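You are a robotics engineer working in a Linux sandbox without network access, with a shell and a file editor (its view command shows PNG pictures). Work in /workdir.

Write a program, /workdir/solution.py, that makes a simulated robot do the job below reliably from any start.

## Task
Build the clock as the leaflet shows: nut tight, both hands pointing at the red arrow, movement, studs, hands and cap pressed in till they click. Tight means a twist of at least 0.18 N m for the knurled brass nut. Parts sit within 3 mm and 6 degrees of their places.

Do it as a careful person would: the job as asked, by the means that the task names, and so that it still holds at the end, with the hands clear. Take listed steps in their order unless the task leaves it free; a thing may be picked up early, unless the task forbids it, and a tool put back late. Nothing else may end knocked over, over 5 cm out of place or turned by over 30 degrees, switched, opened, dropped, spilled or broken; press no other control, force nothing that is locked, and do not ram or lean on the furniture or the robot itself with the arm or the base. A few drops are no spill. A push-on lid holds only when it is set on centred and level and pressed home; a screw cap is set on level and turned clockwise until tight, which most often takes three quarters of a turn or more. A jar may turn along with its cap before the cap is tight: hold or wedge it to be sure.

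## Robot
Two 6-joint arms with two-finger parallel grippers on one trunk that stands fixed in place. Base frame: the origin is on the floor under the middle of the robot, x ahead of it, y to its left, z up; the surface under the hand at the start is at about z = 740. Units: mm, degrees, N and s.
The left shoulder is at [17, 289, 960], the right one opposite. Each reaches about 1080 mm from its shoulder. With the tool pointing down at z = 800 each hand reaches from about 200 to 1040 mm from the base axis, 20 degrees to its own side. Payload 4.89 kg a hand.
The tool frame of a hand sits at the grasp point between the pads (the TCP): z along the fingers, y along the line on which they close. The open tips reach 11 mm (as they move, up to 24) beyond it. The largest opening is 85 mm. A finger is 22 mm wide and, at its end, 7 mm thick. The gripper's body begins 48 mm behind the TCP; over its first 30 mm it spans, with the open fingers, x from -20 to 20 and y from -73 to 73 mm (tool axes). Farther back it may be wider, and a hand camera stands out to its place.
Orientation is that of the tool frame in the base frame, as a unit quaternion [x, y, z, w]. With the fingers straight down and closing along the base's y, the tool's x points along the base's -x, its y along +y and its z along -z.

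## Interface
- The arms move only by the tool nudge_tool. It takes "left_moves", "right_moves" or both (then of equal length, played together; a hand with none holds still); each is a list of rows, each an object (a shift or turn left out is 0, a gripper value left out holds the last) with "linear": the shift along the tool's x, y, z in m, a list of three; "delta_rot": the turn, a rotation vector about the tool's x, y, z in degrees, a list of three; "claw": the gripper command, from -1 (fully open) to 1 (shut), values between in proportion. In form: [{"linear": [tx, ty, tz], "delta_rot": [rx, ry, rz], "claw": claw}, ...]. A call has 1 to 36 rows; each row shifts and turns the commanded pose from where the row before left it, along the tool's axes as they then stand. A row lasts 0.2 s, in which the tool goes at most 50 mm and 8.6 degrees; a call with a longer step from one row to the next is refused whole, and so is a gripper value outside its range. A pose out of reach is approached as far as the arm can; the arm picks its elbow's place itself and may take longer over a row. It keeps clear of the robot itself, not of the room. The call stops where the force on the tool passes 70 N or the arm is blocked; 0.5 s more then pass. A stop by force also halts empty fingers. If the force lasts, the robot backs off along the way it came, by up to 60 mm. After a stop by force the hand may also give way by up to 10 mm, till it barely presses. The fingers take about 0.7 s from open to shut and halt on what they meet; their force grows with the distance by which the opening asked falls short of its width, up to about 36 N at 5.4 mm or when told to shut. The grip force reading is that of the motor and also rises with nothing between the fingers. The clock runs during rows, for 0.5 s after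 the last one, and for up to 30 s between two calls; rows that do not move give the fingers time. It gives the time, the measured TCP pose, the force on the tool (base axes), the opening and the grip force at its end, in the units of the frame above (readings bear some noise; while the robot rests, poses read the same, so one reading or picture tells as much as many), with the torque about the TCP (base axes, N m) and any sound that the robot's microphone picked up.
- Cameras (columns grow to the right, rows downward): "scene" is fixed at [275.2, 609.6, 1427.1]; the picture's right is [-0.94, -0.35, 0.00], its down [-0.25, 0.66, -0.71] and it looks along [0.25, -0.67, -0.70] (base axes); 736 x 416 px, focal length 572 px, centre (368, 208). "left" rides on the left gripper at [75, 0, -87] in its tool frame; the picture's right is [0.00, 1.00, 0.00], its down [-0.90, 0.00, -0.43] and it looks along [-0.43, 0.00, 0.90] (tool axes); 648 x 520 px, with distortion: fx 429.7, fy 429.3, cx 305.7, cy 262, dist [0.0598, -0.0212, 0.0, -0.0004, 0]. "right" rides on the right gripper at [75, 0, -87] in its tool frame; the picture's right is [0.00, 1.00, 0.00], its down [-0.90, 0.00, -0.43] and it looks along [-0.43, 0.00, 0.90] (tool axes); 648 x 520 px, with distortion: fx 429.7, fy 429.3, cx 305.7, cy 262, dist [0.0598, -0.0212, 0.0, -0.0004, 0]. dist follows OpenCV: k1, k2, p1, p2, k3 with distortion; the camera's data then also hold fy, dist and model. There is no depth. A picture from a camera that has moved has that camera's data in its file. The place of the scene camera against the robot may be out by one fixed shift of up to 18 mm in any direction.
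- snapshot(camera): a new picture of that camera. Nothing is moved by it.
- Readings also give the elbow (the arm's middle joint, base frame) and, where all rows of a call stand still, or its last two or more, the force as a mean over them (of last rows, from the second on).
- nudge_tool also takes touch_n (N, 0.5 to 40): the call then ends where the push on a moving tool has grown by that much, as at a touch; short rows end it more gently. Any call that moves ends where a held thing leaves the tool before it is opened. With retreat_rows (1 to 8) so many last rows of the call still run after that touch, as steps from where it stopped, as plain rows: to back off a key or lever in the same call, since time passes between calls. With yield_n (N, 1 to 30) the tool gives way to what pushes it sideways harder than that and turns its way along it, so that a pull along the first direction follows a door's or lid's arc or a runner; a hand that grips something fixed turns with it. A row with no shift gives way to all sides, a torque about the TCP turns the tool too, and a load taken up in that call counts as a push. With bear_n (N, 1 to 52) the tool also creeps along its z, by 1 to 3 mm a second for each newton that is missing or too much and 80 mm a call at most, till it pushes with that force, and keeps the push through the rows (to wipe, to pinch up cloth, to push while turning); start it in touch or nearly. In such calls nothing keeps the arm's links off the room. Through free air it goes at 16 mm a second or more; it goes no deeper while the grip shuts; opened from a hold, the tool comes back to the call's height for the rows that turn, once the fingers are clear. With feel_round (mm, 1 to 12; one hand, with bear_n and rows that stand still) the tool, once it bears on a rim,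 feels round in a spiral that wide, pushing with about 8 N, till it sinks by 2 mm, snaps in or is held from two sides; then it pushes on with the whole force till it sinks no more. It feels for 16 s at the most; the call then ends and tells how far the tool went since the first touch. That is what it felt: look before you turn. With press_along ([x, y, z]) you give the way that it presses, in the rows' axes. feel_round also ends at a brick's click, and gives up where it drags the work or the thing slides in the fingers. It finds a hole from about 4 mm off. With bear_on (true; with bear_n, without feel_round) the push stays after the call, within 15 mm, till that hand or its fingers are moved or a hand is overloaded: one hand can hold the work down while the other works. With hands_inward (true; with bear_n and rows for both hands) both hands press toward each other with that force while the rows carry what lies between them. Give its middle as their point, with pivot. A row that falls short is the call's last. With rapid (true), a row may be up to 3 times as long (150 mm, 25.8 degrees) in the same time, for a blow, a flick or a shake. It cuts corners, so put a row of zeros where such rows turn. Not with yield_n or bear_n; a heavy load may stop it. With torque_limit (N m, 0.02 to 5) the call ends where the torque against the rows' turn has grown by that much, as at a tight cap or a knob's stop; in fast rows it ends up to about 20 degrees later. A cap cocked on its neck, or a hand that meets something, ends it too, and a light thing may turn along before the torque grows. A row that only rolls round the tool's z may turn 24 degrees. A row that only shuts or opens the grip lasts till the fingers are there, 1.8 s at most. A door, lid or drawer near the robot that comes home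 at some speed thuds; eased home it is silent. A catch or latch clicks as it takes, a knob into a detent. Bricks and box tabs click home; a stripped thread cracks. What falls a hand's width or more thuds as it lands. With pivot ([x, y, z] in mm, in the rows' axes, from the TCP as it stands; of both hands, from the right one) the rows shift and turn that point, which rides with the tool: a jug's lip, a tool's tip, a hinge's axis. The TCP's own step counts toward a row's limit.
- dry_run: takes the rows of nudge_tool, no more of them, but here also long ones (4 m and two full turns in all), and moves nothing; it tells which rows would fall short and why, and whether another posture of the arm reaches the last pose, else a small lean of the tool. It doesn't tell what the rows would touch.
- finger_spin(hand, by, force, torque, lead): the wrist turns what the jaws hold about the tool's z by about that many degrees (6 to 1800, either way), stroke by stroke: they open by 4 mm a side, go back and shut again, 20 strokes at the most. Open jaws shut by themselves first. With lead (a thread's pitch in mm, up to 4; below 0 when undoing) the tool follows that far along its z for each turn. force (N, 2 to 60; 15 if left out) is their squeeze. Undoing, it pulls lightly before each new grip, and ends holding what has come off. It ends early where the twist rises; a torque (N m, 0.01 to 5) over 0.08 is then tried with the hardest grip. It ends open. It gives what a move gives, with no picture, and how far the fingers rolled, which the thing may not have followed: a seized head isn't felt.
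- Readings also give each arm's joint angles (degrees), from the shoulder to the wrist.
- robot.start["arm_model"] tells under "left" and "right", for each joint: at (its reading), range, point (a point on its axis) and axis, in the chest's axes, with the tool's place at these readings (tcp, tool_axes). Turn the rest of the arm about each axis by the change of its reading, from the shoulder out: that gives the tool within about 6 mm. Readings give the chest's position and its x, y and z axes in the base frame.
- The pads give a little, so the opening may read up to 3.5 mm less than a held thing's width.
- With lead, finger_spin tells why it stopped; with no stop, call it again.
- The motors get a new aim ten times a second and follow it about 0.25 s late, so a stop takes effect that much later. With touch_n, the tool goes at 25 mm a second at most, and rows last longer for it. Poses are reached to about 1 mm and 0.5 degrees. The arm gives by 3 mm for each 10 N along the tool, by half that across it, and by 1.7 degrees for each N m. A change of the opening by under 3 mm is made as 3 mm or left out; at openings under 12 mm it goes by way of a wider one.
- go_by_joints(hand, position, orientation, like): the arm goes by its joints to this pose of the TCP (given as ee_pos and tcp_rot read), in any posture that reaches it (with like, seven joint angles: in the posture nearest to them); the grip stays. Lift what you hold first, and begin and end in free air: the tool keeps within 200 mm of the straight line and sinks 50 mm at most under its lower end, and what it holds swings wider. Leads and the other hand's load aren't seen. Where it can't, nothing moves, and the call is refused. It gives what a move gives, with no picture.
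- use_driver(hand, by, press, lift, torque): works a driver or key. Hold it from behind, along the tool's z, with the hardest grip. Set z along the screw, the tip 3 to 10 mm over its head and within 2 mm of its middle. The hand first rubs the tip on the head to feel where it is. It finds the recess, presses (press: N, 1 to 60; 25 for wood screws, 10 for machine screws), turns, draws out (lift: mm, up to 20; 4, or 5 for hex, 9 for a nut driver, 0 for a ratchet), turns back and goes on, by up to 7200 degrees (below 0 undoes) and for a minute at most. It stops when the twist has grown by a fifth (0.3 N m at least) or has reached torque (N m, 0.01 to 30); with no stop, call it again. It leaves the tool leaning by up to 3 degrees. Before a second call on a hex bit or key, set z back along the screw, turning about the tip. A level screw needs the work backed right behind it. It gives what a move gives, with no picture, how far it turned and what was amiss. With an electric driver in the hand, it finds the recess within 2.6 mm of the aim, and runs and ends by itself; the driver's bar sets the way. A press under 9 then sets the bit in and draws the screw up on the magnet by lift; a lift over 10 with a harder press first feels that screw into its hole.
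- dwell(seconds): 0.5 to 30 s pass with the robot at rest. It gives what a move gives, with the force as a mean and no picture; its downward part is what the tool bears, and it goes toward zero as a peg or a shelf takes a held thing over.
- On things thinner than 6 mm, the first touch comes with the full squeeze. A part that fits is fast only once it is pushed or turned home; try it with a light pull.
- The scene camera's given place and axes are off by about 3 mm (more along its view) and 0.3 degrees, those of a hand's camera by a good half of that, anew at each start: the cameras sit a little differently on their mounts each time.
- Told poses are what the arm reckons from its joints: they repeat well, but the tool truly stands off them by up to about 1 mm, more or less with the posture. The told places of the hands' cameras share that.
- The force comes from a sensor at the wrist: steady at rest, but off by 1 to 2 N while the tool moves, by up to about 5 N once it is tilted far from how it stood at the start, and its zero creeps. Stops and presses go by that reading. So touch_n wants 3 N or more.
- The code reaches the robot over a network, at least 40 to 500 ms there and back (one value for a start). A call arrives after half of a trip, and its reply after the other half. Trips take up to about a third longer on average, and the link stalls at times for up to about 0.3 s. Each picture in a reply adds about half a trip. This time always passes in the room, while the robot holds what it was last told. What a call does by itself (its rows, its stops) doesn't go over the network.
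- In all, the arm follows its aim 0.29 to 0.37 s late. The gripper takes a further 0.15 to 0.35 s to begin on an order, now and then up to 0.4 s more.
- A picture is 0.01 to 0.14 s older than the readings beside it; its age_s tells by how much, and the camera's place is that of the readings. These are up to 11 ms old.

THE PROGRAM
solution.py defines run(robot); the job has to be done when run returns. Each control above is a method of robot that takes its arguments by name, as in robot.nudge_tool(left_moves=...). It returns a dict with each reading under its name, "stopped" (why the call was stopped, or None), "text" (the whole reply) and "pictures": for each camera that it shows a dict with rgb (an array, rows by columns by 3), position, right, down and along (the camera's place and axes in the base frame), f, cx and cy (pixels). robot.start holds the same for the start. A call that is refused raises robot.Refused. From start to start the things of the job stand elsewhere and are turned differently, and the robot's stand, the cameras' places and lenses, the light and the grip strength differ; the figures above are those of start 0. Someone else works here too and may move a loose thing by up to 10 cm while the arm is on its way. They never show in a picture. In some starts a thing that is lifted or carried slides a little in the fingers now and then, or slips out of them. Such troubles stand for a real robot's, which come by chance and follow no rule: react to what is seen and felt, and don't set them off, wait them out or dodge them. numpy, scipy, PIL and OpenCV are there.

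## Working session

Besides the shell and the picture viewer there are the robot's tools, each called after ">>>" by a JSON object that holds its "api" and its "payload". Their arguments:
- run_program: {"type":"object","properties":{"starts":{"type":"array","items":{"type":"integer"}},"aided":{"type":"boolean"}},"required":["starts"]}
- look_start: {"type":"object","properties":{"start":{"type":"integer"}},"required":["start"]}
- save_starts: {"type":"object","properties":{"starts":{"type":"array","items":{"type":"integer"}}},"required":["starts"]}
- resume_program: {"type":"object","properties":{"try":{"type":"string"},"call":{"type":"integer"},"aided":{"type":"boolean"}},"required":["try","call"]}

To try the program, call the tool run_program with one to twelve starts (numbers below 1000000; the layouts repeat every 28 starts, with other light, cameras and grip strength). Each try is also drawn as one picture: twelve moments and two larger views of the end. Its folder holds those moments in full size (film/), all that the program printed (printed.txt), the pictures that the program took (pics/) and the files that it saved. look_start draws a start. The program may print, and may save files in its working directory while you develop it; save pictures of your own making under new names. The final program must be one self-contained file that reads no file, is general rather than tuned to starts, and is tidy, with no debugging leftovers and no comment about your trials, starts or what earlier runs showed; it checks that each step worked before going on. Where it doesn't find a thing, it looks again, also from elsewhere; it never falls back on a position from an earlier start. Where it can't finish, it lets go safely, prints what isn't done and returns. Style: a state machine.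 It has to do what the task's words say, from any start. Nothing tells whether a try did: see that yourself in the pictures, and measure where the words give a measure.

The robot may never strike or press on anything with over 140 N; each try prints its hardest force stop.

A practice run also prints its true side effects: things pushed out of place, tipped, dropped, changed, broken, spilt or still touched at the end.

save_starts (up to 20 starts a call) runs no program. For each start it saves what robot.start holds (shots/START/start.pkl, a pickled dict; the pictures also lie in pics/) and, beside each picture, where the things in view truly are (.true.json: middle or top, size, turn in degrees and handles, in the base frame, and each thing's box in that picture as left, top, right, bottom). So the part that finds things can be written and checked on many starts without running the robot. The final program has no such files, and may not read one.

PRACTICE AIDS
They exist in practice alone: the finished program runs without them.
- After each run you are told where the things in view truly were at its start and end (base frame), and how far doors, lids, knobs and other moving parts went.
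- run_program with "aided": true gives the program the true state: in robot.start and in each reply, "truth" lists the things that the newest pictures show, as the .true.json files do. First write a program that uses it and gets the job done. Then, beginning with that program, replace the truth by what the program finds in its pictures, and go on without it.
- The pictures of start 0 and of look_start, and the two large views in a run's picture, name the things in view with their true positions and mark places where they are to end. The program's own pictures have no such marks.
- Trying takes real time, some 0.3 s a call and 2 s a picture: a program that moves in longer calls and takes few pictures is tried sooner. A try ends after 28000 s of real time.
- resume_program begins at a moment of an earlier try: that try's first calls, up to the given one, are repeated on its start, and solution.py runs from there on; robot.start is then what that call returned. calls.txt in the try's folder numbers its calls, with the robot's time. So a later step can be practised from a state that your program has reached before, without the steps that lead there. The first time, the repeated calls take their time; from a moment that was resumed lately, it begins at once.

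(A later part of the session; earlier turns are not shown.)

```bash
cd /workdir; sed -n 115,165p src/b_vision.py | head -5 >/dev/null; sed -n 38,85p src/b_vision.py; cat src/c_dial.py src/d_bench.py
```

```text
                                                   least(yellow - 0.2, 0.9 * yellow - red)),
}


def fill_holes(mask, largest):
    for contour in cv2.findContours(mask, cv2.RETR_LIST, cv2.CHAIN_APPROX_SIMPLE)[0]:
        if 0 < cv2.contourArea(contour, True) < largest:
            cv2.drawContours(mask, [contour], -1, 1, -1)
    return mask


class View:
    """One picture of a hand's camera, freed of distortion, with the place it was taken from."""

    def __init__(self, picture, hand, tool, gap, wood=None):
        self.hand, self.tool, self.gap = hand, tool, gap
        self.lens = np.array([[picture["f"], 0, picture["cx"]],
                              [0, picture["fy"], picture["cy"]], [0, 0, 1.0]])
        rgb = cv2.undistort(np.ascontiguousarray(picture["rgb"]), self.lens,
                            np.array(picture["dist"], float))
        self.rgb = cv2.GaussianBlur(rgb.astype(np.float32), (0, 0), 0.7)
        self.told = pose(picture["position"], frame(np.array(picture["along"], float),
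                                                    np.array(picture["right"], float)))
        self.correct(np.zeros(6))
        self.wood = np.median(log_colours(self.rgb[self.clear_pixels(8)]), axis=1) if wood is None else wood
        self.last_score = {}

    def correct(self, fix):
        """Applies the error of the camera's mount: a shift in tool axes and a turn of its own."""
        self.position = self.told[:3, 3] + self.tool[:3, :3] @ fix[:3]
        self.axes = self.told[:3, :3] @ turn(fix[3:], 1.0)
        self.matrix = self.lens @ self.axes.T

    def clear_pixels(self, margin):
        """The pixels that lie within the picture and that the fingers don't cover."""
        frame_ = np.ones(self.rgb.shape[:2], np.uint8)
        frame_[8:-8, 9:-9] = 0
        return (frame_ | self.paint([carry(self.tool, piece) for piece in finger_pieces(self.gap)], margin)) == 0

    @cached_property
    def clear(self):
        return self.clear_pixels(4)

    def project(self, points):
        p = (np.asarray(points, float) - self.position) @ self.matrix.T
        return p[..., :2] / np.maximum(p[..., 2:], 1.0)

    def on_level(self, pixel, z):


# ---------------------------------------------------------------- the dial

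DIAL = lathe((DIAL_RADIUS, 0), (DIAL_RADIUS, DIAL_HEIGHT), sides=48)
ARROW_RING = 48.5
ARROW = prism([(ARROW_RING + 13, 0), (ARROW_RING - 7, 9), (ARROW_RING - 7, -9)], DIAL_HEIGHT)


def hole_sightings(view, dial, slack=4.0):
    """The stud holes that show empty in the view, as {number: pixel of the hole's middle}."""
    step, found = 0.2, {}
    for k, place in enumerate(hole_places(dial) - HOLE_CHAMFER * Z):
        radius = hole_kind(k).pin / 2 + 0.15
        half = radius + slack + 1
        corner, n = place - half * (X + Y), int(2 * half / step)
        if not view.sees([place + (radius + 1) * heading(a) for a in range(0, 360, 60)]).all():
            continue
        patch = view.flatten(view.rgb, corner, (n, n), step)[..., 0]
        low, high = np.percentile(patch, [2, 70])
        if low > 0.62 * high:
            continue
        dark = (patch < (low + high) / 2).astype(np.uint8)
        _, _, stats, centres = cv2.connectedComponentsWithStats(dark)
        for (x, y, w, h, area), centre in zip(stats[1:], centres[1:]):
            whole = x > 0 and y > 0 and x + w < n and y + h < n
            round_ = abs(w - h) * step < 1.2 and area > 0.7 * w * h
            if whole and round_ and abs(np.sqrt(area / np.pi) * step - radius) < 0.5:
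                found[k] = view.project(corner + step * np.r_[centre, 0])
    return found


def rim_sightings(view, dial, slack=6.0):
    """Pixels of the dial's upper edge, where it stands against the table."""
    top = carry(dial, DIAL_HEIGHT * Z)
    radii = np.arange(DIAL_RADIUS - slack, DIAL_RADIUS + slack, 0.25)
    pixels = []
    for a in range(0, 360, 4):
        line = top + radii[:, None] * heading(a)
        if (view.position - line[0]) @ heading(a) > 0 or not view.sees(line[::8]).all():
            continue
        at = view.project(line).astype(np.float32)[None]
        score = cv2.remap(view.score("pale"), at[..., 0], at[..., 1], cv2.INTER_LINEAR)[0]
        pale = np.flatnonzero(score > 0)
        if len(pale) > 6 and pale[-1] < len(radii) - 4 and len(pale) == pale[-1] + 1:
            pixels.append(at[0, pale[-1]] / 2 + at[0, pale[-1] + 1] / 2)
    return pixels


def arrow_bearings(views, top):
    """The ways in which the red arrow may lie from the dial's middle; something may hide a part of it."""
    seen = np.array([bearing(place - top) for view in views for place, area in view.blobs("red", top[2])
                     if abs(level_distance(place, top) - ARROW_RING) < 7 and 55 < area < 240])
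    return [seen[0] + np.median(wrapped(seen - seen[0])) + by for by in (0, -10, 10)] if len(seen) else []


def stud_sightings(view, dial, filled, slack):
    """The studs that show in the filled holes, as {number: pixel of the hole's middle}."""
    found = {}
    for k in filled:
        part = Part(hole_kind(k), Step(hole_kind(k), k).seat(dial))
        if view.sees(part.points).all():
            edges = EdgeMap(view, part.kind, part.middle, [Solid(carry(dial, DIAL))])
            part = fit_outline(part, [edges], freedoms([slack * X, slack * Y]), 6)
            if part.misfit < 0.35:
                found[k] = view.project(part.pose[:3, 3] - HOLE_CHAMFER * Z)
    return found


def refine_dial(dial, views, filled, slack, fewest_holes=0):
    """The dial's pose from its holes, studs and rim, or None if it doesn't show within slack of there."""
    holes = [(view, k, pixel, spread) for view in views
             for found, spread in ((hole_sightings(view, dial, slack), 0.15),
                                   (stud_sightings(view, dial, filled, slack), 0.5))
             for k, pixel in found.items()]
    rim = [(view, pixel) for view in views for pixel in rim_sightings(view, dial, slack + 2)]
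    if len(holes) < 2 and len(rim) < 10 or len({k for _, k, *_ in holes}) < fewest_holes:
        return None
    rim_from = np.array([view.position for view, _ in rim]).reshape(-1, 3)
    rim_rays = np.array([view.on_level(pixel, TABLE) for view, pixel in rim]).reshape(-1, 3) - rim_from
    spreads = np.array([spread for *_, spread in holes for _ in "xy"] + [0.8] * len(rim))

    def placed(x):
        return pose([dial[0, 3] + x[0], dial[1, 3] + x[1], TABLE + x[2]], turn(Z, x[3]) @ dial[:3, :3])

    def errors(x):
        at = placed(x)
        places = hole_places(at) - HOLE_CHAMFER * Z
        of_holes = [(view.on_level(pixel, places[k, 2]) - places[k])[:2] for view, k, pixel, _ in holes]
        points = rim_from + rim_rays * ((at[2, 3] + DIAL_HEIGHT - rim_from[:, 2]) / rim_rays[:, 2])[:, None]
        of_rim = np.hypot(*(points - at[:3, 3])[:, :2].T) - DIAL_RADIUS + 0.35
        return np.r_[np.concatenate(of_holes + [of_rim]) / spreads, x / (8.0, 8.0, 0.5, 3.0)]

    start = least_squares(errors, np.zeros(4), loss="soft_l1").x
    result = least_squares(errors, start, loss="cauchy")
    return placed(result.x) if np.median(np.abs(result.fun[:-4]) * spreads) < 0.3 * slack else None


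def find_dial(views, filled, known):
    """Searches the table for a pale disc with a ring of holes; it is turned as its arrow shows, or as last known."""
    corner, size, step = np.array([200.0, -600.0, TABLE + DIAL_HEIGHT]), (225, 300), 4.0
    pale, seen = coverage(views, "pale", corner, size, step)
    radius = np.hypot(*np.mgrid[-28:29, -28:29]) * step
    disc, ring = (radius > 30) & (radius < DIAL_RADIUS - 2), (radius > DIAL_RADIUS + 3) & (radius < 112)
    kernel = (disc / disc.sum() - ring / ring.sum()).astype(np.float32)
    match = cv2.filter2D((pale + 0.05) / (seen + 0.1), -1, kernel)
    for _ in range(3):
        row, column = np.unravel_index(np.argmax(match), match.shape)
        if match[row, column] < 0.4:
            break
        cv2.circle(match, (int(column), int(row)), 12, 0, -1)
        top = corner + step * np.array([column, row, 0])
        for way in arrow_bearings(views, top) + ([] if known is None else [bearing(known[:3, 0])]):
            dial = refine_dial(pose(top - DIAL_HEIGHT * Z, turn(Z, way)), views, filled, 8.0)
            dial = None if dial is None else refine_dial(dial, views, filled, 8.0, 6)
            if dial is not None:
                return dial
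    return None


def mount_error(dial, views):
    """The error of a hand camera's given place and axes, from the dial's holes in several views."""
    sightings = [hole_sightings(view, dial, 7.0) for view in views]
    if sum(len(found) >= 5 for found in sightings) < 3:
        return None

    def errors(x):
        places = hole_places(pose(dial[:3, 3] * (1, 1, 0) + TABLE * Z + x[6:9], turn(Z, x[9]) @ dial[:3, :3]))
        out = [x[:6] / (3.0, 3.0, 3.0, 0.25, 0.25, 0.25), x[8:9] / 0.3]
        for view, found in zip(views, sightings):
            view.correct(x[:6])
            out += [(view.project(places[k] - HOLE_CHAMFER * Z) - pixel) / 0.5 for k, pixel in found.items()]
        return np.concatenate(out)

    result = least_squares(errors, np.zeros(10), loss="soft_l1")
    return result.x[:6] if np.median(np.abs(result.fun)) < 1.0 else None


# ---------------------------------------------------------------- the table

RACK_HEIGHT, RACK_PITCH = 18.0, 42.0
RACK = block((-63, 63), (-42, 42), (0, RACK_HEIGHT))
RACK_HOLES = block((-RACK_PITCH, 0, RACK_PITCH), (-RACK_PITCH / 2, RACK_PITCH / 2), (RACK_HEIGHT,))
REST_PLACES = {HOUR: (-28.0, 50.5, 16.0), MINUTE: (-27.7, 5.7, 16.0), WASHER: (0.0, -52.0, 17.0)}
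REST = [block((-42, 42), (-75, 75), (0, 8)),
        block((-31, -25), (-20, 70), (0, 16)), block((9, 15), (-20, 70), (0, 18)),
        lathe((7.5, -17), (7.5, 0), sides=12) + REST_PLACES[WASHER], lathe((4, 0), (4, 8), sides=8) + REST_PLACES[WASHER]]
LEAFLET_SLOPE, LEAFLET_HEIGHT = 57.0, 260.0
GOOD_FIT = 0.5
LOOKALIKES = {NUT: (NUT, COVER, MOVEMENT), WASHER: (WASHER, HOUR, MINUTE),
              HOUR: (HOUR, MOVEMENT), MINUTE: (MINUTE, HOUR, MOVEMENT)}


def rack_marks(views):
    """Places that may be holes of a rack, each with a weight: empty holes tell more than studs."""
    level = TABLE + RACK_HEIGHT
    marks = [(place, 1.0) for view in views for place, area in view.blobs("hole", level - 0.5) if 20 < area < 100]
    return marks + [(view.on_level(pixel, level + HEAD / 2), 0.1)
                    for view in views for kind in (TEAL, ORANGE) for pixel in view.spots(kind)]


def match_rack(rack, marks):
    """The rack laid on the marks that lie at its holes, and how many of its holes have one."""
    places, weights = np.array([place[:2] for place, _ in marks]), np.array([weight for _, weight in marks])
    distances = np.linalg.norm(carry(rack, RACK_HOLES)[:, None, :2] - places, axis=2)
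    holes, chosen = np.nonzero(distances < 4.5)
    if len(set(holes)) < 3:
        return rack, 0
    return laid_on(RACK_HOLES[holes], places[chosen], weights[chosen]), len(set(holes))


def find_racks(views, dial):
    marks = [mark for mark in rack_marks(views) if level_distance(mark[0], dial[:3, 3]) > DIAL_RADIUS]
    places = []
    for place, _ in marks:
        if all(level_distance(place, other) > 4 for other in places):
            places.append(place)
    fits = [match_rack(laid_on(RACK_HOLES[[k, k + 1]], (a, b), np.ones(2)), marks)
            for a, b in itertools.combinations(places, 2) if abs(level_distance(a, b) - RACK_PITCH) < 3.5
            for k in (0, 2, 4)]
    racks = []
    for rack, count in sorted(fits, key=lambda fit: -fit[1]):
        if count >= 5 and all(level_distance(rack[:3, 3], other[:3, 3]) > 80 for other in racks):
            racks.append(match_rack(rack, marks)[0])
    return racks


def find_leaflets(views, dial):
    """Wedges that stand for the pale boards behind the dial, which lean away from their feet."""
    corner, size, step = np.array([dial[0, 3] + DIAL_RADIUS, -600.0, TABLE]), (140, 400), 3.0
    (pale, seen), (wood, _) = (coverage(views, colour, corner, size, step) for colour in ("pale", "wood"))
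    board = (pale > 0.5 * seen + 0.1) & (cv2.blur(np.float32(wood > 0.5 * seen + 0.1), (25, 1), anchor=(0, 0)) < 0.25)
    ys, xs = np.indices(board.shape) * step
    board &= np.hypot(corner[0] + xs - dial[0, 3], corner[1] + ys - dial[1, 3]) > DIAL_RADIUS + 14
    rows = np.flatnonzero(board.any(1) & ~board[:, 0])
    fronts, wedges = board.argmax(1), []
    while len(rows) > 20:
        lines = [(slope, fronts[row] - slope * row) for row in rows[::3] for slope in np.linspace(-0.3, 0.3, 21)]
        on_line = max((rows[np.abs(np.polyval(line, rows) - fronts[rows]) < 1.6] for line in lines), key=len)
        on_line = max(np.split(on_line, np.flatnonzero(np.diff(on_line) > 25) + 1), key=len)
        if len(on_line) < 20:
            break
        ends = on_line[[0, -1]] + (-2, 2)
        foot = corner + step * np.column_stack([np.polyval(np.polyfit(on_line, fronts[on_line], 1), ends), ends, (0, 0)])
        back = foot + unit(np.cross(foot[1] - foot[0], Z)) * LEAFLET_HEIGHT / np.tan(np.radians(LEAFLET_SLOPE))
        wedges.append(Solid(np.vstack([foot, back, back + LEAFLET_HEIGHT * Z])))
        rows = rows[(rows < ends[0]) | (rows > ends[1])]
    return wedges


class Bench:
    """What is known to stand on the table."""

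    def __init__(self):
        self.dial, self.rest = None, None
        self.racks, self.leaflets, self.overview = [], [], []
        self.loose, self.done = [], []
        self.misses = []    # parts that weren't there at a closer look, or that the fingers didn't get

    @property
    def filled(self):
        return [step.hole for step in self.done if step.hole is not None]

    def parts(self, without=()):
        built = [Part(step.kind, step.seat(self.dial)) for step in self.done if step not in without]
        return built + [part for part in self.loose if part not in without]

    def solids(self, without=()):
        boards = [carry(rack, RACK) for rack in self.racks] + ([] if self.dial is None else [carry(self.dial, DIAL)])
        boards += [] if self.rest is None else [carry(self.rest, piece) for piece in REST]
        return ([Solid(board) for board in boards] + self.leaflets
                + [solid for part in self.parts(without) for solid in part.solids])

    def holes(self):
        return np.vstack([hole_places(self.dial)] + [carry(rack, RACK_HOLES) for rack in self.racks])

    def edge_maps(self, kind, point, views, without=()):
        solids = self.solids(without)
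        colours = ("yellow", "brass", "dark") if kind is MOVEMENT else (kind.colour,)
        alike = [piece for part in self.parts(without) if part.kind.colour in colours for piece in part.pieces]
        alike += [carry(self.dial, ARROW)] if kind is CAP else []
        # On the pale dial a dark part can't be told from its shadow as sharply.
        blur = 1.0 if kind.keyed and level_distance(point, self.dial[:3, 3]) < DIAL_RADIUS else 0.0
        return [EdgeMap(view, kind, point, solids, alike, blur) for view in views]

    def fit_spot(self, kind, view, pixel, views, without=()):
        """The part of this kind that shows at the pixel, as it rests on the table or on something else."""
        levels, solids = {TABLE, TABLE + REST_PLACES.get(kind, 0 * Z)[2]}, self.solids(without)
        for solid in solids:
            level = solid.high[2]
            broad = (solid.high - solid.low)[:2].max() > 35 and level < TABLE + 40
            if broad and solid.clearance(view.on_level(pixel, level + 6)[None] - 10 * Z, 9) < 9:
                levels.add(round(level))
        maps = self.edge_maps(kind, view.on_level(pixel, TABLE + 12), views, without)
        fit = min((fit for level in levels for fit in resting_fits(kind, view, pixel, level, maps)),
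                  key=lambda fit: fit.misfit + 0.08 * overlap(fit, solids))
        over_seat = view.on_level(pixel, TABLE + kind.seat + kind.middle)
        if not kind.pin and level_distance(over_seat, self.dial[:3, 3]) < 12:
            seated = next(resting_fits(kind, view, pixel, TABLE + kind.seat + 1, maps))
            if seated.misfit < fit.misfit + 0.08:
                return seated
        for hole in self.holes() if kind.pin else ():
            if level_distance(view.on_level(pixel, hole[2] + kind.middle), hole) < 6:
                sunk = fit_outline(Part(kind, pose(hole)), maps, freedoms([2 * X, 2 * Y, 0.3 * Z]))
                if sunk.misfit < max(0.3, fit.misfit + 0.1):
                    return sunk
        return leaning_fit(fit, maps)

    def find_parts(self, kind, views):
        """All that looks like a loose part of this kind, the likeliest first."""
        spots = [(view, pixel, view.on_level(pixel, TABLE + 12)) for view in views for pixel in view.spots(kind)]
        spots.sort(key=lambda spot: level_distance(spot[0].position, spot[2]))
        known, found, tried = [part for part in self.parts() if part.kind in LOOKALIKES.get(kind, (kind,))], [], []
        for view, pixel, place in spots:
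            taken = self.leaflets + [solid for part in known + found for solid in part.solids]
            again = sum(level_distance(place, other) < 12 for other in tried)
            if (again > 1 or not within_reach(place)
                    or any(solid.crossed(view.position, view.on_level(pixel, TABLE)[None])[0] for solid in taken)):
                continue
            tried.append(place)
            cross = place + kind.size * np.array([X, -X, Y, -Y])
            others = sorted((other for other in views if other.sees(cross).all()
                             and angle_between(other.position - place, view.position - place) > 12),
                            key=lambda other: np.linalg.norm(other.position - place))
            fit = self.fit_spot(kind, view, pixel, [view] + (others[again:] or others)[:1])
            if fit.misfit < GOOD_FIT and self.has_room_for(fit, found):
                found.append(fit)
        return sorted(found, key=self.doubt)

    def doubt(self, part):
        """Grows for a part that fits badly, lies far off or off its rest, or has been missed before."""
        far_off = max(0.0, level_distance(part.middle, self.dial[:3, 3]) - 380) / 500
        off_rest = part.kind in REST_PLACES and not self.on_rest(part)
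        return part.misfit + far_off + 0.2 * off_rest + 0.2 * self.times_missed(part)

    def times_missed(self, part):
        return sum(other.kind is part.kind and level_distance(other.middle, part.middle) < 10 for other in self.misses)

    def on_rest(self, part):
        """Whether a hand or the washer lies in its place on the parts rest, as far as that is known."""
        place = REST_PLACES[part.kind]
        return (abs(part.pose[2, 3] - TABLE - place[2]) < 4 and part.tilt < 6 and not self.on_dial(part)
                and (self.rest is None or level_distance(part.pose[:3, 3], carry(self.rest, place)) < 12))

    def has_room_for(self, part, others=()):
        return all(np.linalg.norm(part.middle - other.middle) > 9 for other in self.loose + list(others))

    def take_stock(self, views):
        """Finds the racks, the leaflet, the parts rest and the loose parts anew."""
        self.overview, self.loose = views, []
        self.racks, self.leaflets = find_racks(views, self.dial), find_leaflets(views, self.dial)
        for kind in KINDS:
            needed = sum(step.kind is kind and step not in self.done for step in LEAFLET)
            self.loose += self.find_parts(kind, views)[:needed] if needed else []
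            self.place_rest()

    def place_rest(self):
        """The parts rest is told by the hands and the washer that lie on it."""
        own, seen = [], []
        for part in self.loose:
            if part.kind in REST_PLACES and self.on_rest(part):
                for along in (0 * X, 40 * X) if part.kind.keyed else (0 * X,):
                    own.append(REST_PLACES[part.kind] + along)
                    seen.append(carry(part.pose, along))
        if len(own) > 1:
            rest = laid_on(own, seen, np.ones(len(own)))
            if np.abs(carry(rest, own) - seen)[:, :2].max() < 8:
                self.rest = rest

    def look_closer(self, part, views):
        """Fits a loose part anew in views that were taken of it, or forgets it where it has gone."""
        view = views[-1]
        spots = sorted(view.spots(part.kind), key=lambda pixel: np.linalg.norm(pixel - view.project(part.middle)))
        self.loose.remove(part)
        for pixel in spots[:2]:
            if level_distance(view.on_level(pixel, part.middle[2]), part.middle) < 30:
                fit = self.fit_spot(part.kind, view, pixel, views)
                if fit.misfit < GOOD_FIT and self.has_room_for(fit):
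                    break
        else:
            # Its patch may have run together with a shadow or a neighbour.
            fit = leaning_fit(self.adjust(part, views), self.edge_maps(part.kind, part.middle, views))
        if fit.misfit > GOOD_FIT or not self.has_room_for(fit):
            self.misses.append(part)
            return None
        fit.examined = True
        self.loose.append(fit)
        return fit

    def adjust(self, part, views):
        """Corrects a loose part's pose by a little, and tells how well it suits the last view."""
        maps = self.edge_maps(part.kind, part.middle, views, [part])
        turns = [6 * Z] if part.kind.keyed or 20 < part.tilt < 160 else []
        fit = fit_outline(part, maps, freedoms([3 * X, 3 * Y, (0.5 if len(maps) > 1 else 0.05) * Z], turns))
        fit.misfit = fit_outline(fit, maps[-1:], freedoms([0.01 * Z]), 1).misfit
        return fit

    def fit_held(self, part, view, tool, fingers):
        """Corrects a part in a gripper. It is a little off every way, or it has slid up or down the pads."""
        kind, closing = part.kind, tool[:3, 1]
        edges, = self.edge_maps(kind, part.middle, [view])
        edges.blur, edges.solids = 0.8, edges.solids + [Solid(piece) for piece in fingers]
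        if kind is MOVEMENT:
            edges.merged |= view.paint(fingers, 3) > 0
        turns = [8 * part.axis] if kind.keyed else []
        shifts = tool[:3, :3].T * [[1.0], [0.6], [1.5]]
        depth = unit(np.linalg.solve(shifts.T, part.middle - view.position))
        freedom = freedoms(shifts - np.outer(depth, depth @ shifts), turns)
        spins = (0, 90, 180, 270) if kind is MOVEMENT and not fingers else (0,)
        fits = {spin: fit_outline(Part(kind, part.pose @ pose(axes=turn(Z, spin))), [edges], freedom) for spin in spins}
        near = fits[min(spins, key=lambda spin: fits[spin].misfit + 0.05 * bool(spin))]
        down = unit(np.cross(closing, np.cross(closing, Z)))
        slid = min((fit_outline(Part(kind, shifted(part.pose, by * down)), [edges], freedoms([4 * down, 0.6 * closing], turns))
                    for by in (-5, 5, 12)), key=lambda fit: fit.misfit)
        far = np.linalg.norm(near.middle - part.middle) - 2.5
        fit = slid if slid.misfit < near.misfit + 0.08 * max(far, -1.0) else near
        return fit if fit.misfit < GOOD_FIT else part

    def fit_seat(self, step, views):
        part = Part(step.kind, step.seat(self.dial))
        maps = self.edge_maps(step.kind, part.middle, views, [step])
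        return fit_outline(part, maps, freedoms([1.5 * X, 1.5 * Y, 0.3 * Z], [5 * Z] if step.kind.keyed else []))

    def in_seat(self, step, views):
        """The step's part as the views show it in its seat, or None if they don't."""
        fit = self.fit_seat(step, views)
        return fit if fit.misfit < GOOD_FIT and level_distance(fit.pose[:3, 3], step.seat(self.dial)[:3, 3]) < 2 else None

    def askew(self, part):
        """By how much the part points beside the arrow."""
        return wrapped(bearing(part.pose[:3, 0]) - bearing(self.dial[:3, 0]))

    def refresh(self, part, views):
        """Corrects the racks and the parts that stand near a part."""
        marks = rack_marks(views)
        self.racks = [match_rack(rack, marks)[0] if marks else rack for rack in self.racks]
        for i, other in enumerate(self.loose):
            if other is not part and level_distance(other.middle, part.middle) < other.kind.size + 45:
                fit = self.adjust(other, views)
                self.loose[i] = fit if fit.misfit < GOOD_FIT else other
        self.place_rest()

    def on_dial(self, part):
        return level_distance(part.middle, self.dial[:3, 3]) < DIAL_RADIUS and part.middle[2] > TABLE + DIAL_HEIGHT

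    def topmost(self, part):
        """The part itself, or the one that lies on it."""
        return next((other for other in self.loose if other.middle[2] > part.middle[2] + 7
                     and level_distance(other.middle, part.middle) < part.kind.radius + 2), part)

    def is_bare(self, place, radius):
        """Whether the overview shows plain table all round the place."""
        points = place + np.array([r * radius * heading(a) for r in (0.3, 0.65, 1) for a in range(0, 360, 20)])
        wood = np.any([view.sees(points) & (view.sample(view.score("wood"), points) > 0)
                       for view in self.overview], axis=0)
        return wood.mean() > 0.93


def overlap(part, solids):
    """How deep the part's main piece lies in a solid, beyond what the fits may be out by."""
    corners = part.pieces[0]
    points = np.vstack([corners, (corners + np.roll(corners, len(corners) // 8, axis=0)) / 2])
    return max(0.0, -1.5 - min(solid.clearance(points, 0.0) for solid in solids)) if solids else 0.0


def within_reach(place):
    return 250 < place[0] < 1020 and -560 < place[1] < 490
```

```bash
cd /workdir; cat src/e_motion.py src/f_plans.py
```

```text
# ---------------------------------------------------------------- the arms

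ROW_SHIFT, ROW_TURN, ROW_ROLL, MOST_ROWS = 46.0, 8.3, 23.5, 36
TRAVEL_HEIGHT = 850
ARM_GIVE = 0.65     # mm for each newton


class Trouble(Exception):
    """A step didn't work out; the job goes on from a new look at the table."""


class Arm:
    """Kinematics of one arm, from the model that the robot gives."""

    JOINTS = [0, 1, 3, 4, 5, 6]

    def __init__(self, model, chest):
        self.zero = np.array(model["at"], float)[self.JOINTS]
        self.limits = np.array(model["range"], float)[self.JOINTS] + (6, -6)
        self.limits[2, 0] = 14.0
        self.limits[4] = 18.0, 162.0
        self.points = carry(chest, model["point"])[self.JOINTS]
        self.axes = np.array([unit(chest[:3, :3] @ model["axis"][j]) for j in self.JOINTS])
        tool_x, _, tool_z = np.array(model["tool_axes"], float)
        self.tool = chest @ pose(model["tcp"], frame(tool_z, tool_x))

    def forward(self, angles):
        """The tool's pose, and a point and the axis of each joint."""
        chain, points, axes = np.eye(4), [], []
        for point, axis, angle in zip(self.points, self.axes, angles - self.zero):
            points.append(carry(chain, point))
            axes.append(chain[:3, :3] @ axis)
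            spin = turn(axis, angle)
            chain = chain @ pose(point - spin @ point, spin)
        return chain @ self.tool, np.array(points), np.array(axes)

    def solve(self, goal):
        """Joint angles for the pose, in the posture of the start, or None if it is out of reach."""
        angles = self.zero.copy()
        for whole in (False, True):
            for _ in range(25):
                at, points, axes = self.forward(angles)
                if whole:
                    askew = cv2.Rodrigues(goal[:3, :3] @ at[:3, :3].T)[0].ravel()
                else:
                    askew = np.cross(at[:3, 2], goal[:3, 2])
                error = np.r_[goal[:3, 3] - at[:3, 3], 400 * askew]
                if np.linalg.norm(error) < (0.5 if whole else 10.0):
                    break
                slopes = np.vstack([np.cross(axes, at[:3, 3] - points).T, 400 * axes.T])
                change = np.degrees(np.linalg.solve(slopes.T @ slopes + 200 * np.eye(6), slopes.T @ error))
                angles += change * min(1.0, 25 / np.abs(change).max())
            else:
                return None
            roll = bearing(at[:3, :3].T @ goal[:3, 0]) * np.sign(axes[5] @ at[:3, 2])
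            angles[5] = wrapped(angles[5] + (0 if whole else roll))
        return angles if np.all((angles > self.limits[:, 0]) & (angles < self.limits[:, 1])) else None

    def reaches(self, *goals):
        return all(self.solve(goal) is not None for goal in goals)

    def roll_range(self, angles):
        """How far the tool can roll about its z from these joint angles, back and ahead."""
        return np.sort((self.limits[5] - angles[5]) * np.sign(self.axes[5] @ self.tool[:3, 2])) + (6, -6)

    def outward(self, place):
        """The bearing of a place from the arm's base."""
        return bearing(place - self.points[0])


def claw_for(gap):
    return float(np.clip(1 - 2 * gap / FULL_GAP, -1, 1))


def between(a, b, share):
    spin = turn(turn_vector(a[:3, :3].T @ b[:3, :3]), share)
    return pose(a[:3, 3] + share * (b[:3, 3] - a[:3, 3]), a[:3, :3] @ spin)


def row_count(a, b, shift=ROW_SHIFT):
    """How many rows it takes from one pose to the other, not rounded."""
    return max(np.linalg.norm(b[:3, 3] - a[:3, 3]) / shift,
               np.linalg.norm(turn_vector(a[:3, :3].T @ b[:3, :3])) / ROW_TURN)


def straight(a, b, shift=ROW_SHIFT):
    n = max(1, int(np.ceil(row_count(a, b, shift))))
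    return [between(a, b, (i + 1) / n) for i in range(n)]


def screwed(start, degrees, pitch=0.0):
    """Poses that roll the tool about its z, and advance it along that by the pitch for each turn."""
    n = max(1, int(np.ceil(abs(degrees) / ROW_ROLL)))
    return [start @ pose(angle / 360 * pitch * Z, turn(Z, angle)) for angle in degrees * np.arange(1, n + 1) / n]


class Rig:
    """The robot's hands and cameras. It keeps the pose that each hand was last told to take."""

    def __init__(self, robot):
        self.robot, self.readings = robot, dict(robot.start)
        chest = pose(robot.start["chest position"], np.array(robot.start["chest axes"], float).T)
        self.arms = {hand: Arm(robot.start["arm_model"][hand], chest) for hand in HANDS}
        self.aim = {hand: self.tool(hand) for hand in HANDS}
        self.aim_age = dict.fromkeys(HANDS, 5)
        self.mount = {hand: np.zeros(6) for hand in HANDS}
        self.wood = dict.fromkeys(HANDS)
        self.clicks = 0

    def tool(self, hand):
        return pose(self.readings[hand + "_ee_pos"], Rotation.from_quat(self.readings[hand + "_tcp_rot"]).as_matrix())

    def angles(self, hand):
        return np.array(self.readings[hand + "_joint angles"], float)[Arm.JOINTS]

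    def gap(self, hand):
        return self.readings[hand + "_finger_gap"]

    def squeeze(self, hand):
        return self.readings[hand + "_grasp_force"]

    def height_over(self, hand, goal):
        return self.tool(hand)[2, 3] - goal[2, 3]

    def twist(self, hand):
        """The torque on the tool about the vertical."""
        return self.readings[hand + "_torque"][2]

    def call(self, control, **arguments):
        try:
            reply = getattr(self.robot, control)(**arguments)
        except self.robot.Refused as refusal:
            raise Trouble(f"{control} was refused: {refusal}") from None
        self.readings.update(reply)
        self.clicks += any(line.startswith("heard") and "snap" in line for line in reply["text"].splitlines())
        return reply

    def snapshot(self, hand):
        picture = self.call("snapshot", camera=hand)["pictures"][hand]
        view = View(picture, hand, self.tool(hand), self.gap(hand), self.wood[hand])
        view.correct(self.mount[hand])
        self.wood[hand] = view.wood
        return view

    def forget_aim(self, hand, age=0):
        self.aim[hand], self.aim_age[hand] = self.tool(hand), age

    def follow(self, paths, gap=None, **options):
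        """Plays lists of poses, a row each, and tells why the call stopped early, if it did."""
        length = max(map(len, paths.values()))
        for first in range(0, length, MOST_ROWS):
            moves = {}
            for hand, path in paths.items():
                moves[hand + "_moves"] = rows = []
                for i in range(first, min(length, first + MOST_ROWS)):
                    goal = path[min(i, len(path) - 1)]
                    step = inverse(self.aim[hand]) @ goal
                    rows.append({"linear": (step[:3, 3] / 1000).round(7).tolist(),
                                 "delta_rot": turn_vector(step[:3, :3]).round(5).tolist()})
                    self.aim[hand] = goal
                if gap is not None and first == 0:
                    rows[0]["claw"] = claw_for(gap)
            stopped = self.call("nudge_tool", **moves, **options)["stopped"]
            for hand in paths:
                self.reconcile(hand, bool(stopped), "bear_n" in options)
            if stopped:
                return stopped
        return None

    def reconcile(self, hand, stopped, crept):
        """After a stop the aim starts anew at the reading, and then settles over the next moves."""
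        if stopped or crept or row_count(self.aim[hand], self.tool(hand), 25.0) > 0.25:
            self.forget_aim(hand, int(stopped))
        else:
            self.aim_age[hand] += 1
            self.aim[hand] = between(self.aim[hand], self.tool(hand), 1 / min(self.aim_age[hand], 8))

    def grip(self, hand, gap):
        self.call("nudge_tool", **{hand + "_moves": [{"claw": claw_for(gap)}]})
        return self.gap(hand)

    def slide(self, hand, goal, shift=ROW_SHIFT, **options):
        return self.follow({hand: straight(self.aim[hand], goal, shift)}, **options)

    def rise(self, hand, height):
        return self.slide(hand, shifted(self.aim[hand], height * Z), 20.0)

    def touch(self, hand, goal, force=5.0, shift=5.0):
        """Goes slowly to the goal, or till the tool meets something; tells how far it stays short."""
        self.slide(hand, goal, shift, touch_n=force)
        return float((goal[:3, 3] - self.tool(hand)[:3, 3]) @ unit(goal[:3, 2]))

    def push(self, hand, force):
        """Pushes straight down till the force is reached, and eases off."""
        self.touch(hand, shifted(self.aim[hand], -(ARM_GIVE * force + 6) * Z), force, 1.5)

    def feel_in(self, hand, force, width):
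        """Feels round for the hole under the held part, and pushes it in with this force."""
        down = self.aim[hand][:3, :3].T @ -Z
        self.follow({hand: [self.aim[hand]] * 4}, bear_n=force, press_along=down.round(4).tolist(), feel_round=width)

    def route(self, hand, goal, height):
        """A way to the goal in three legs: up to the height, across with the wrist turning evenly, and down."""
        arm, start = self.arms[hand], self.aim[hand]
        above_start = shifted(start, Z * max(0.0, height - start[2, 3]))
        above_goal = shifted(goal, Z * max(0.0, height - goal[2, 3]))
        first, last = self.angles(hand), arm.solve(goal)
        if last is None:
            raise Trouble(f"the {hand} hand can't reach {goal[:3, 3].round()}")
        askew = [inverse(arm.forward(q)[0]) @ at for q, at in ((first, start), (last, goal))]

        def on_the_way(share, lag):
            turned = arm.forward(first + share * (last - first))[0] @ between(*askew, share)
            return pose(between(above_start, above_goal, share ** lag)[:3, 3], turned[:3, :3])

        # Where the arm would have to stretch too far, the shift lags behind the turn.
        lag = 1 if arm.reaches(*(on_the_way(share, 1) for share in (0.25, 0.5, 0.75))) else 3
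        n = max(1, int(np.ceil(max(row_count(above_start, above_goal), np.abs(last - first)[3:].max() / 12))))
        while True:
            across = [on_the_way(share, lag) for share in np.arange(1, n + 1) / n]
            longest = max(row_count(a, b) for a, b in zip([above_start] + across, across))
            if longest < 1.02:
                break
            n = max(n + 1, int(n * longest))
        up = straight(start, above_start) + [above_start] if height > start[2, 3] + 1 else []
        down = [above_goal] + straight(above_goal, goal) if height > goal[2, 3] + 1 else []
        return up, across, down

    def safe_route(self, hand, goal, solids, load):
        """The lowest way to the goal on which the gripper and its load keep off the solids."""
        points = np.vstack([gripper_points(round(self.gap(hand))), load])
        far = level_distance(self.aim[hand][:3, 3], goal[:3, 3]) > 130
        for height in range(TRAVEL_HEIGHT if far else TRAVEL_HEIGHT - 50, 1060, 25):
            up, across, down = self.route(hand, goal, height)
            start = up[-1] if up else self.aim[hand]
            swept = [between(a, b, share) for a, b in zip([start] + across, across) for share in (0.33, 0.67, 1)]
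            if all(clearance(carry(at, points), solids, 12.0) > 11 for at in swept):
                break
        return up + across + down

    def travel(self, goals, solids, load=(0 * Z,), gap=None):
        """Takes hands to poses in free air; the load is given by its points in tool axes."""
        routes = {hand: [self.aim[hand]] + self.safe_route(hand, goal, solids, load) for hand, goal in goals.items()}
        stopped = self.follow({hand: route[1:] for hand, route in routes.items()}, gap) or "out of reach"
        if any(row_count(self.tool(hand), goal, 16.0) > 0.5 for hand, goal in goals.items()):
            if "blocked" in stopped:
                for hand, route in routes.items():
                    self.back_off(hand, route)
            raise Trouble(f"a move fell short: {stopped.split(';')[0]}")

    def back_off(self, hand, route):
        """Goes two rows back on a route, so as not to lean on what was met there."""
        reached = np.argmin([row_count(at, self.tool(hand)) for at in route])
        self.slide(hand, route[max(0, reached - 2)])


# ---------------------------------------------------------------- grasps and other plans

PITCHES = (0, 10, -10, 20, -20)
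HOVER, STAND_OFF = 32.0, 45.0
FARTHEST_ACROSS = 330.0
WRIST_HEIGHT = 240.0
WRIST_ROOM = {"left": (-260.0, 600.0), "right": (-400.0, 330.0)}    # in y, between the parked arm and the wall


class Use(Enum):
    SET_IN = auto()
    PASS_ON = auto()
    SET_ASIDE = auto()


@dataclass
class Grasp:
    use: Use
    tool: np.ndarray
    width: float
    cost: float
    thin: bool = False      # the finger tips have to go right down to what the part lies on
    opening: float = 0.0
    hand: str = None
    part: Part = None


def nearer_hand(place):
    return "left" if place[1] > 0 else "right"


def tool_at(tips, approach, closing, width):
    """The tool's pose when its finger tips hold this width on either side of a point."""
    return pose(tips - approach * tip_reach(width), np.column_stack([np.cross(closing, approach), closing, approach]))


def tool_on_top(part, closing, pitch, level, width, corner=7.0):
    """The tool along the part's axis, or pitched with the tips' low corner so far beside it, down to a level."""
    approach = turn(closing, pitch) @ -part.axis
    across = np.cross(closing, approach)
    low = -np.sign(across @ part.axis) * across if pitch else 0 * X
    tips = carry(part.pose, level * Z) + corner * (low - (low @ part.axis) * part.axis) - FINGER_HALF_WIDTH * low
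    return tool_at(tips, approach, closing, width)


def closings(part):
    """The level lines on which the fingers may close on a part."""
    if part.kind in (HOUR, MINUTE):
        return [part.pose[:3, 1], -part.pose[:3, 1]]
    if 15 < part.tilt < 165:
        return [sign * unit(np.cross(part.axis, Z)) for sign in (1, -1)]
    return list(carry(pose(axes=part.pose[:3, :3]), [heading(a) for a in range(0, 360, 15)]))


def span(points, line):
    """The middle and the width of the points along a line."""
    along = points @ line
    return (along.max() + along.min()) / 2, along.max() - along.min()


def setting_grasps(part):
    """Grasps from the part's top, with which it can go straight into the clock."""
    kind = part.kind
    if part.tilt > 6 and not kind.pin:
        return
    pitches = (0,) if kind in (WASHER, NUT) else PITCHES if part.tilt < 15 else PITCHES + (30, -30)
    for closing, pitch, (rank, level) in itertools.product(closings(part), pitches, enumerate(kind.tips)):
        tool = tool_on_top(part, closing, pitch, level, kind.width)
        if angle_between(tool[:3, 2], -Z) < 34:
            for offset in (0,) if pitch else (0, 4, -4):
                cost = 0.3 * abs(pitch) + 0.6 * abs(offset) + 8 * rank
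                yield Grasp(Use.SET_IN, tool @ pose(offset * X), kind.width, cost, kind.top - level < 3.5)


def passing_grasps(part):
    """Grasps by the foot of a part that lies or stands on its head, which leave its top to the other hand."""
    kind = part.kind
    if kind.handle is None:
        return
    if 75 < part.tilt < 122:
        closing = unit(np.cross(Z, part.axis))
        approach = np.cross(closing, part.axis)
        width = kind.pin or span(part.pieces[0], closing)[1]
        depth = part.middle[2] - part.points[:, 2].min() - 1.5
        for share in (1.0, 0.7):
            tips = carry(part.pose, (kind.handle - FINGER_HALF_WIDTH) * Z) + share * depth * approach
            yield Grasp(Use.PASS_ON, tool_at(tips, approach, closing, width), width, 18 - 3 * share)
    elif part.tilt > 165:
        width = kind.pin or kind.width
        for closing, offset in itertools.product(closings(part), (0, 5, -5)):
            tool = tool_at(carry(part.pose, kind.handle * Z), part.axis, closing, width)
            yield Grasp(Use.PASS_ON, tool @ pose(offset * X), width, 15 + 0.4 * abs(offset))


def shifting_grasps(part):
    """Grasps from straight above, good only for putting the part down elsewhere."""
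    square = closings(part)
    lines = [(unit(closing * (1, 1, 0)), part.pieces[0], 0) for closing in square]
    if 15 < part.tilt < 165 and part.kind is not MOVEMENT:
        lines += [(turn(Z, angle) @ square[0], part.points, 12 if angle % 90 else 2)
                  for angle in range(0, 360, 15) if angle % 180]
    for (closing, points, skew_cost), offset, rise in itertools.product(lines, (0, 4, -4, 8, -8), (1.5, 4.0)):
        centre, width = span(points, closing)
        tips = part.middle + closing * (centre - part.middle @ closing)
        tips[2] = part.pieces[0][:, 2].min() + rise
        if tips[2] < part.middle[2] - 1:
            tool = tool_at(tips, -Z, closing, width) @ pose(offset * X)
            yield Grasp(Use.SET_ASIDE, tool, width, 40 + 0.5 * abs(offset) + rise + skew_cost)
    if part.kind in (HOUR, MINUTE):
        _, length = span(part.kind.pieces[1], X)
        for (closing, *_), along in itertools.product(lines[:2], np.arange(22, length, 7)):
            _, width = span(part.pieces[1], closing)
            tool = tool_at(carry(part.pose, (along, 0, 1.0)), -Z, closing, width)
            yield Grasp(Use.SET_ASIDE, tool, width, 40 + along / 3, True)


def room(tool, gaps, solids):
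    """The least room beside the fingers at these openings, or -1 if they touch something."""
    points = carry(tool, np.vstack([gripper_points(round(gap)) for gap in gaps]))
    return clearance(points + 5 * Z, solids, 5.0) if clearance(points, solids, 1.0) > 0.45 else -1.0


def held_by(tool, part):
    """The part in tool axes, as the pads centre and square it."""
    held = Part(part.kind, inverse(tool) @ part.pose)
    if abs(held.axis[1]) > 0.5:
        return held
    axes = frame(held.axis * (1, 0, 1), held.pose[:3, 0])
    return Part(part.kind, pose(held.middle * (1, 0, 1) - axes[:, 2] * part.kind.middle, axes))


def seating(step, dial, held, tool):
    """The pose nearest to the tool's that has the held part in its seat."""
    seat = step.seat(dial)
    if not step.kind.keyed:
        seat = pose(seat[:3, 3], frame(Z, (tool @ held.pose)[:3, 0]))
    return seat @ inverse(held.pose)


class Planner:
    """Works out poses for the hands from what is known of the table."""

    def __init__(self, rig, bench):
        self.rig, self.bench = rig, bench

    def awkwardness(self, hand, tool):
        """Grows with the wrist's turn from where it is and from the middle of its range, and as it leaves its room."""
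        outward = heading(self.rig.arms[hand].outward(tool[:3, 3]))
        turning = angle_between(tool[:3, 0], self.rig.aim[hand][:3, 0]) + angle_between(tool[:3, 0], -outward)
        wrist = carry(tool, -WRIST_HEIGHT * Z)[1]
        return turning / 120 + abs(wrist - np.clip(wrist, *WRIST_ROOM[hand])) / 2

    def best(self, hand, options, rise):
        """Of (cost, tool) options, the cheapest that the hand reaches, there and so much higher."""
        for _, tool in sorted(options, key=lambda option: option[0] + self.awkwardness(hand, option[1])):
            if self.rig.arms[hand].reaches(tool, shifted(tool, rise * Z)):
                return tool
        return None

    def viewpoint(self, hand, point, slant, height, without=()):
        """A pose from which the camera looks down on the point at this slant, with little in between."""
        solids, options = self.bench.solids(without), []
        near = point + block((-6, 6), (-6, 6), (-4, 2))
        for yaw in range(0, 360, 20):
            eye = point + height * (Z - np.tan(np.radians(slant)) * heading(yaw))
            tool = pose(eye - tool_axes(yaw) @ CAMERA_PLACE, tool_axes(yaw))
            if clearance(carry(tool, gripper_points(FULL_GAP)), solids, 15.0) >= 15:
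                hidden = np.any([solid.crossed(eye, near) for solid in solids
                                 if solid.clearance(near, 50.0) < 50] + [near[:, 0] < 0], axis=0)
                options.append((5 * hidden.mean(), tool))
        return self.best(hand, options, 20.0)

    def seat(self, hand, step, held, gaps=()):
        """The tool's pose with the held part in its seat; with gaps, one that leaves the fingers room."""
        solids, options = self.bench.solids() if gaps else [], []
        for spin in (0,) if step.kind.keyed else range(0, 360, 15):
            tool = step.seat(self.bench.dial) @ pose(axes=turn(Z, spin)) @ inverse(held.pose)
            spare = clearance(carry(shifted(tool, 8 * Z), gripper_points(round(max(gaps)))), solids, 7.0) if gaps else 7
            options.append((7 - spare, tool))
        return self.best(hand, options, 65.0)

    def taking(self, hand, step, part, giver):
        """How the hand takes a part by its top from the giver's tool, so that it can set it in."""
        kind, across = part.kind, unit(np.cross(part.axis, giver[:3, 1]))
        level = kind.tips[0] if kind.handle is None else max(kind.tips[0], kind.handle + 3.5)
        for pitch in PITCHES:
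            options = []
            for roll in (0, 180) + ((25, -25, 155, -155) if kind.keyed else ()):
                tool = tool_on_top(part, turn(part.axis, roll) @ across, pitch, level, kind.width)
                angles = self.rig.arms[hand].solve(tool)
                if angles is not None and self.rig.arms[hand].reaches(shifted(tool, STAND_OFF * part.axis)):
                    options.append((abs(angles[5]) + 60 * bool(roll % 180), tool))
            for _, tool in sorted(options, key=lambda option: option[0]):
                if self.seat(hand, step, held_by(tool, part)) is not None:
                    return tool
        return None

    def meeting(self, hand, step, held):
        """The poses of the giving and the taking tool: in a V for a lying part, else face to face."""
        side = SIDE[hand]
        if abs(held.axis[2]) < 0.5:
            place, axes = np.array([520.0, 0.0, 860.0]), frame(-side * Y - Z, side * Y - Z)
        else:
            place, axes = np.array([520.0, -40 * side, 915.0]), frame(heading(-40 * side) - 0.18 * Z, -Z)
        giver = pose(place - axes @ held.middle, axes)
        taker = self.taking(OTHER[hand], step, Part(held.kind, giver @ held.pose), giver)
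        return (giver, taker) if taker is not None and self.rig.arms[hand].reaches(giver) else None

    def grasp(self, hand, step, part):
        """The best grasp on a loose part for this step; on a part of another kind, one for setting it aside."""
        solids = [solid for solid in self.bench.solids([part]) if solid.clearance(part.points, 140.0) < 140]
        grasps = list(shifting_grasps(part))
        if step.kind is part.kind:
            grasps += list(setting_grasps(part)) + list(passing_grasps(part))
        missed = self.bench.times_missed(part) % 2      # then it is tried in another way
        for grasp in grasps:
            grasp.cost += self.awkwardness(hand, grasp.tool) + 60 * (missed and grasp.use is not Use.SET_ASIDE)
        best, leads_on = None, {}
        for grasp in sorted(grasps, key=lambda grasp: grasp.cost):
            if best is not None and grasp.cost >= best.cost:
                break
            widest = max(grasp.width, part.kind.width - 5 if grasp.use is Use.PASS_ON and part.tilt < 165 else 0)
            spare, margin = max((min(room(grasp.tool, (widest + 2 * margin, grasp.width), solids), margin), margin)
                                for margin in (5.0, 3.5, 2.0))
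            grasp.opening = widest + 2 * margin
            grasp.cost += 0.3 * (5 - spare) ** 2 + 30 * max(0.0, 1.5 - spare)
            if spare < 0.5 or best is not None and grasp.cost >= best.cost:
                continue
            held = held_by(grasp.tool, part)
            key = (grasp.use, *held.pose[:3, (0, 2) if part.kind.keyed else (2,)].round(2).ravel())
            if leads_on.get(key, True) and self.rig.arms[hand].reaches(grasp.tool, shifted(grasp.tool, 60 * Z)):
                if key not in leads_on and grasp.use is not Use.SET_ASIDE:
                    follow_up = self.seat if grasp.use is Use.SET_IN else self.meeting
                    leads_on[key] = follow_up(hand, step, held) is not None
                if leads_on.get(key, True):
                    best, grasp.hand, grasp.part = grasp, hand, part
        return best

    def fetching(self, step, part):
        """The best grasp of either hand on the part."""
        near = nearer_hand(part.middle)
        grasps = [self.grasp(near, step, part)]
        poor = grasps[0] is None or grasps[0].cost > (20 if grasps[0].use is Use.PASS_ON else 8)
        if poor and abs(part.middle[1]) < FARTHEST_ACROSS:
            grasps.append(self.grasp(OTHER[near], step, part))
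        return min(filter(None, grasps), key=lambda grasp: grasp.cost + 4 * (grasp.hand != near), default=None)

    def errand(self, step):
        """The grasp on the part to go for next: one for the step, or one that is in the way."""
        bench = self.bench
        wanted = sorted((part for part in bench.loose if part.kind is step.kind),
                        key=lambda part: (part.tilt > 15, level_distance(part.middle, bench.dial[:3, 3])))
        grasps = []
        for part in list(filter(bench.on_dial, bench.loose)) or map(bench.topmost, wanted):
            grasps.append(self.fetching(step, part))
            if grasps[-1] is not None and grasps[-1].use is not Use.SET_ASIDE and grasps[-1].cost < 35:
                return grasps[-1]
        if not any(grasps):
            grasps = [self.fetching(step, other) for other in bench.loose for part in wanted
                      if other is not part and level_distance(other.middle, part.middle) < other.kind.size + 35]
        return min(filter(None, grasps), key=lambda grasp: grasp.cost, default=None)

    def pressing(self, step, first_hand):
        """The hand and the tool's pose at which the finger tips rest on top of the step's part in its seat."""
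        part = Part(step.kind, step.seat(self.bench.dial))
        for pitch, hand in itertools.product(PITCHES, (first_hand, OTHER[first_hand])):
            tools = [tool_on_top(part, closing, pitch, step.kind.top, step.kind.straddle, 0.0) for closing in closings(part)]
            tool = self.best(hand, [(0.0, tool) for tool in tools], 50.0)
            if tool is not None:
                return hand, tool
        raise Trouble("no hand reaches its seat")

    def free_spot(self, hand, held):
        """The tool's pose that sets the held part on bare table, clear of all else and in reach of both hands."""
        solids, start = self.bench.solids(), self.rig.aim[hand][:3, 3]
        places = sorted(block(range(400, 801, 20), range(-340, 341, 20), (TABLE,)),
                        key=lambda place: level_distance(place, start) + 0.5 * level_distance(place, (560, 0)))
        for spare, place in itertools.product((45.0, 28.0), places):
            radius = held.kind.size + spare
            if all(solid.clearance(place[None], radius) >= radius for solid in solids) and self.bench.is_bare(place, radius):
                options, outward = [], heading(self.rig.arms[hand].outward(place))
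                for yaw in range(0, 360, 15):
                    axes = tool_axes(yaw)
                    part = Part(held.kind, pose(axes=axes) @ held.pose)
                    lowest = min(part.points[:, 2].min(), -tip_reach(self.rig.gap(hand)))
                    way = 1 if part.tilt > 75 else -1
                    options.append((-4 * way * part.axis @ outward,
                                    pose(place - part.middle * (1, 1, 0) - lowest * Z, axes)))
                tool = self.best(hand, options, 60.0)
                if tool is not None:
                    return tool
        raise Trouble("there is no free spot on the table")
```

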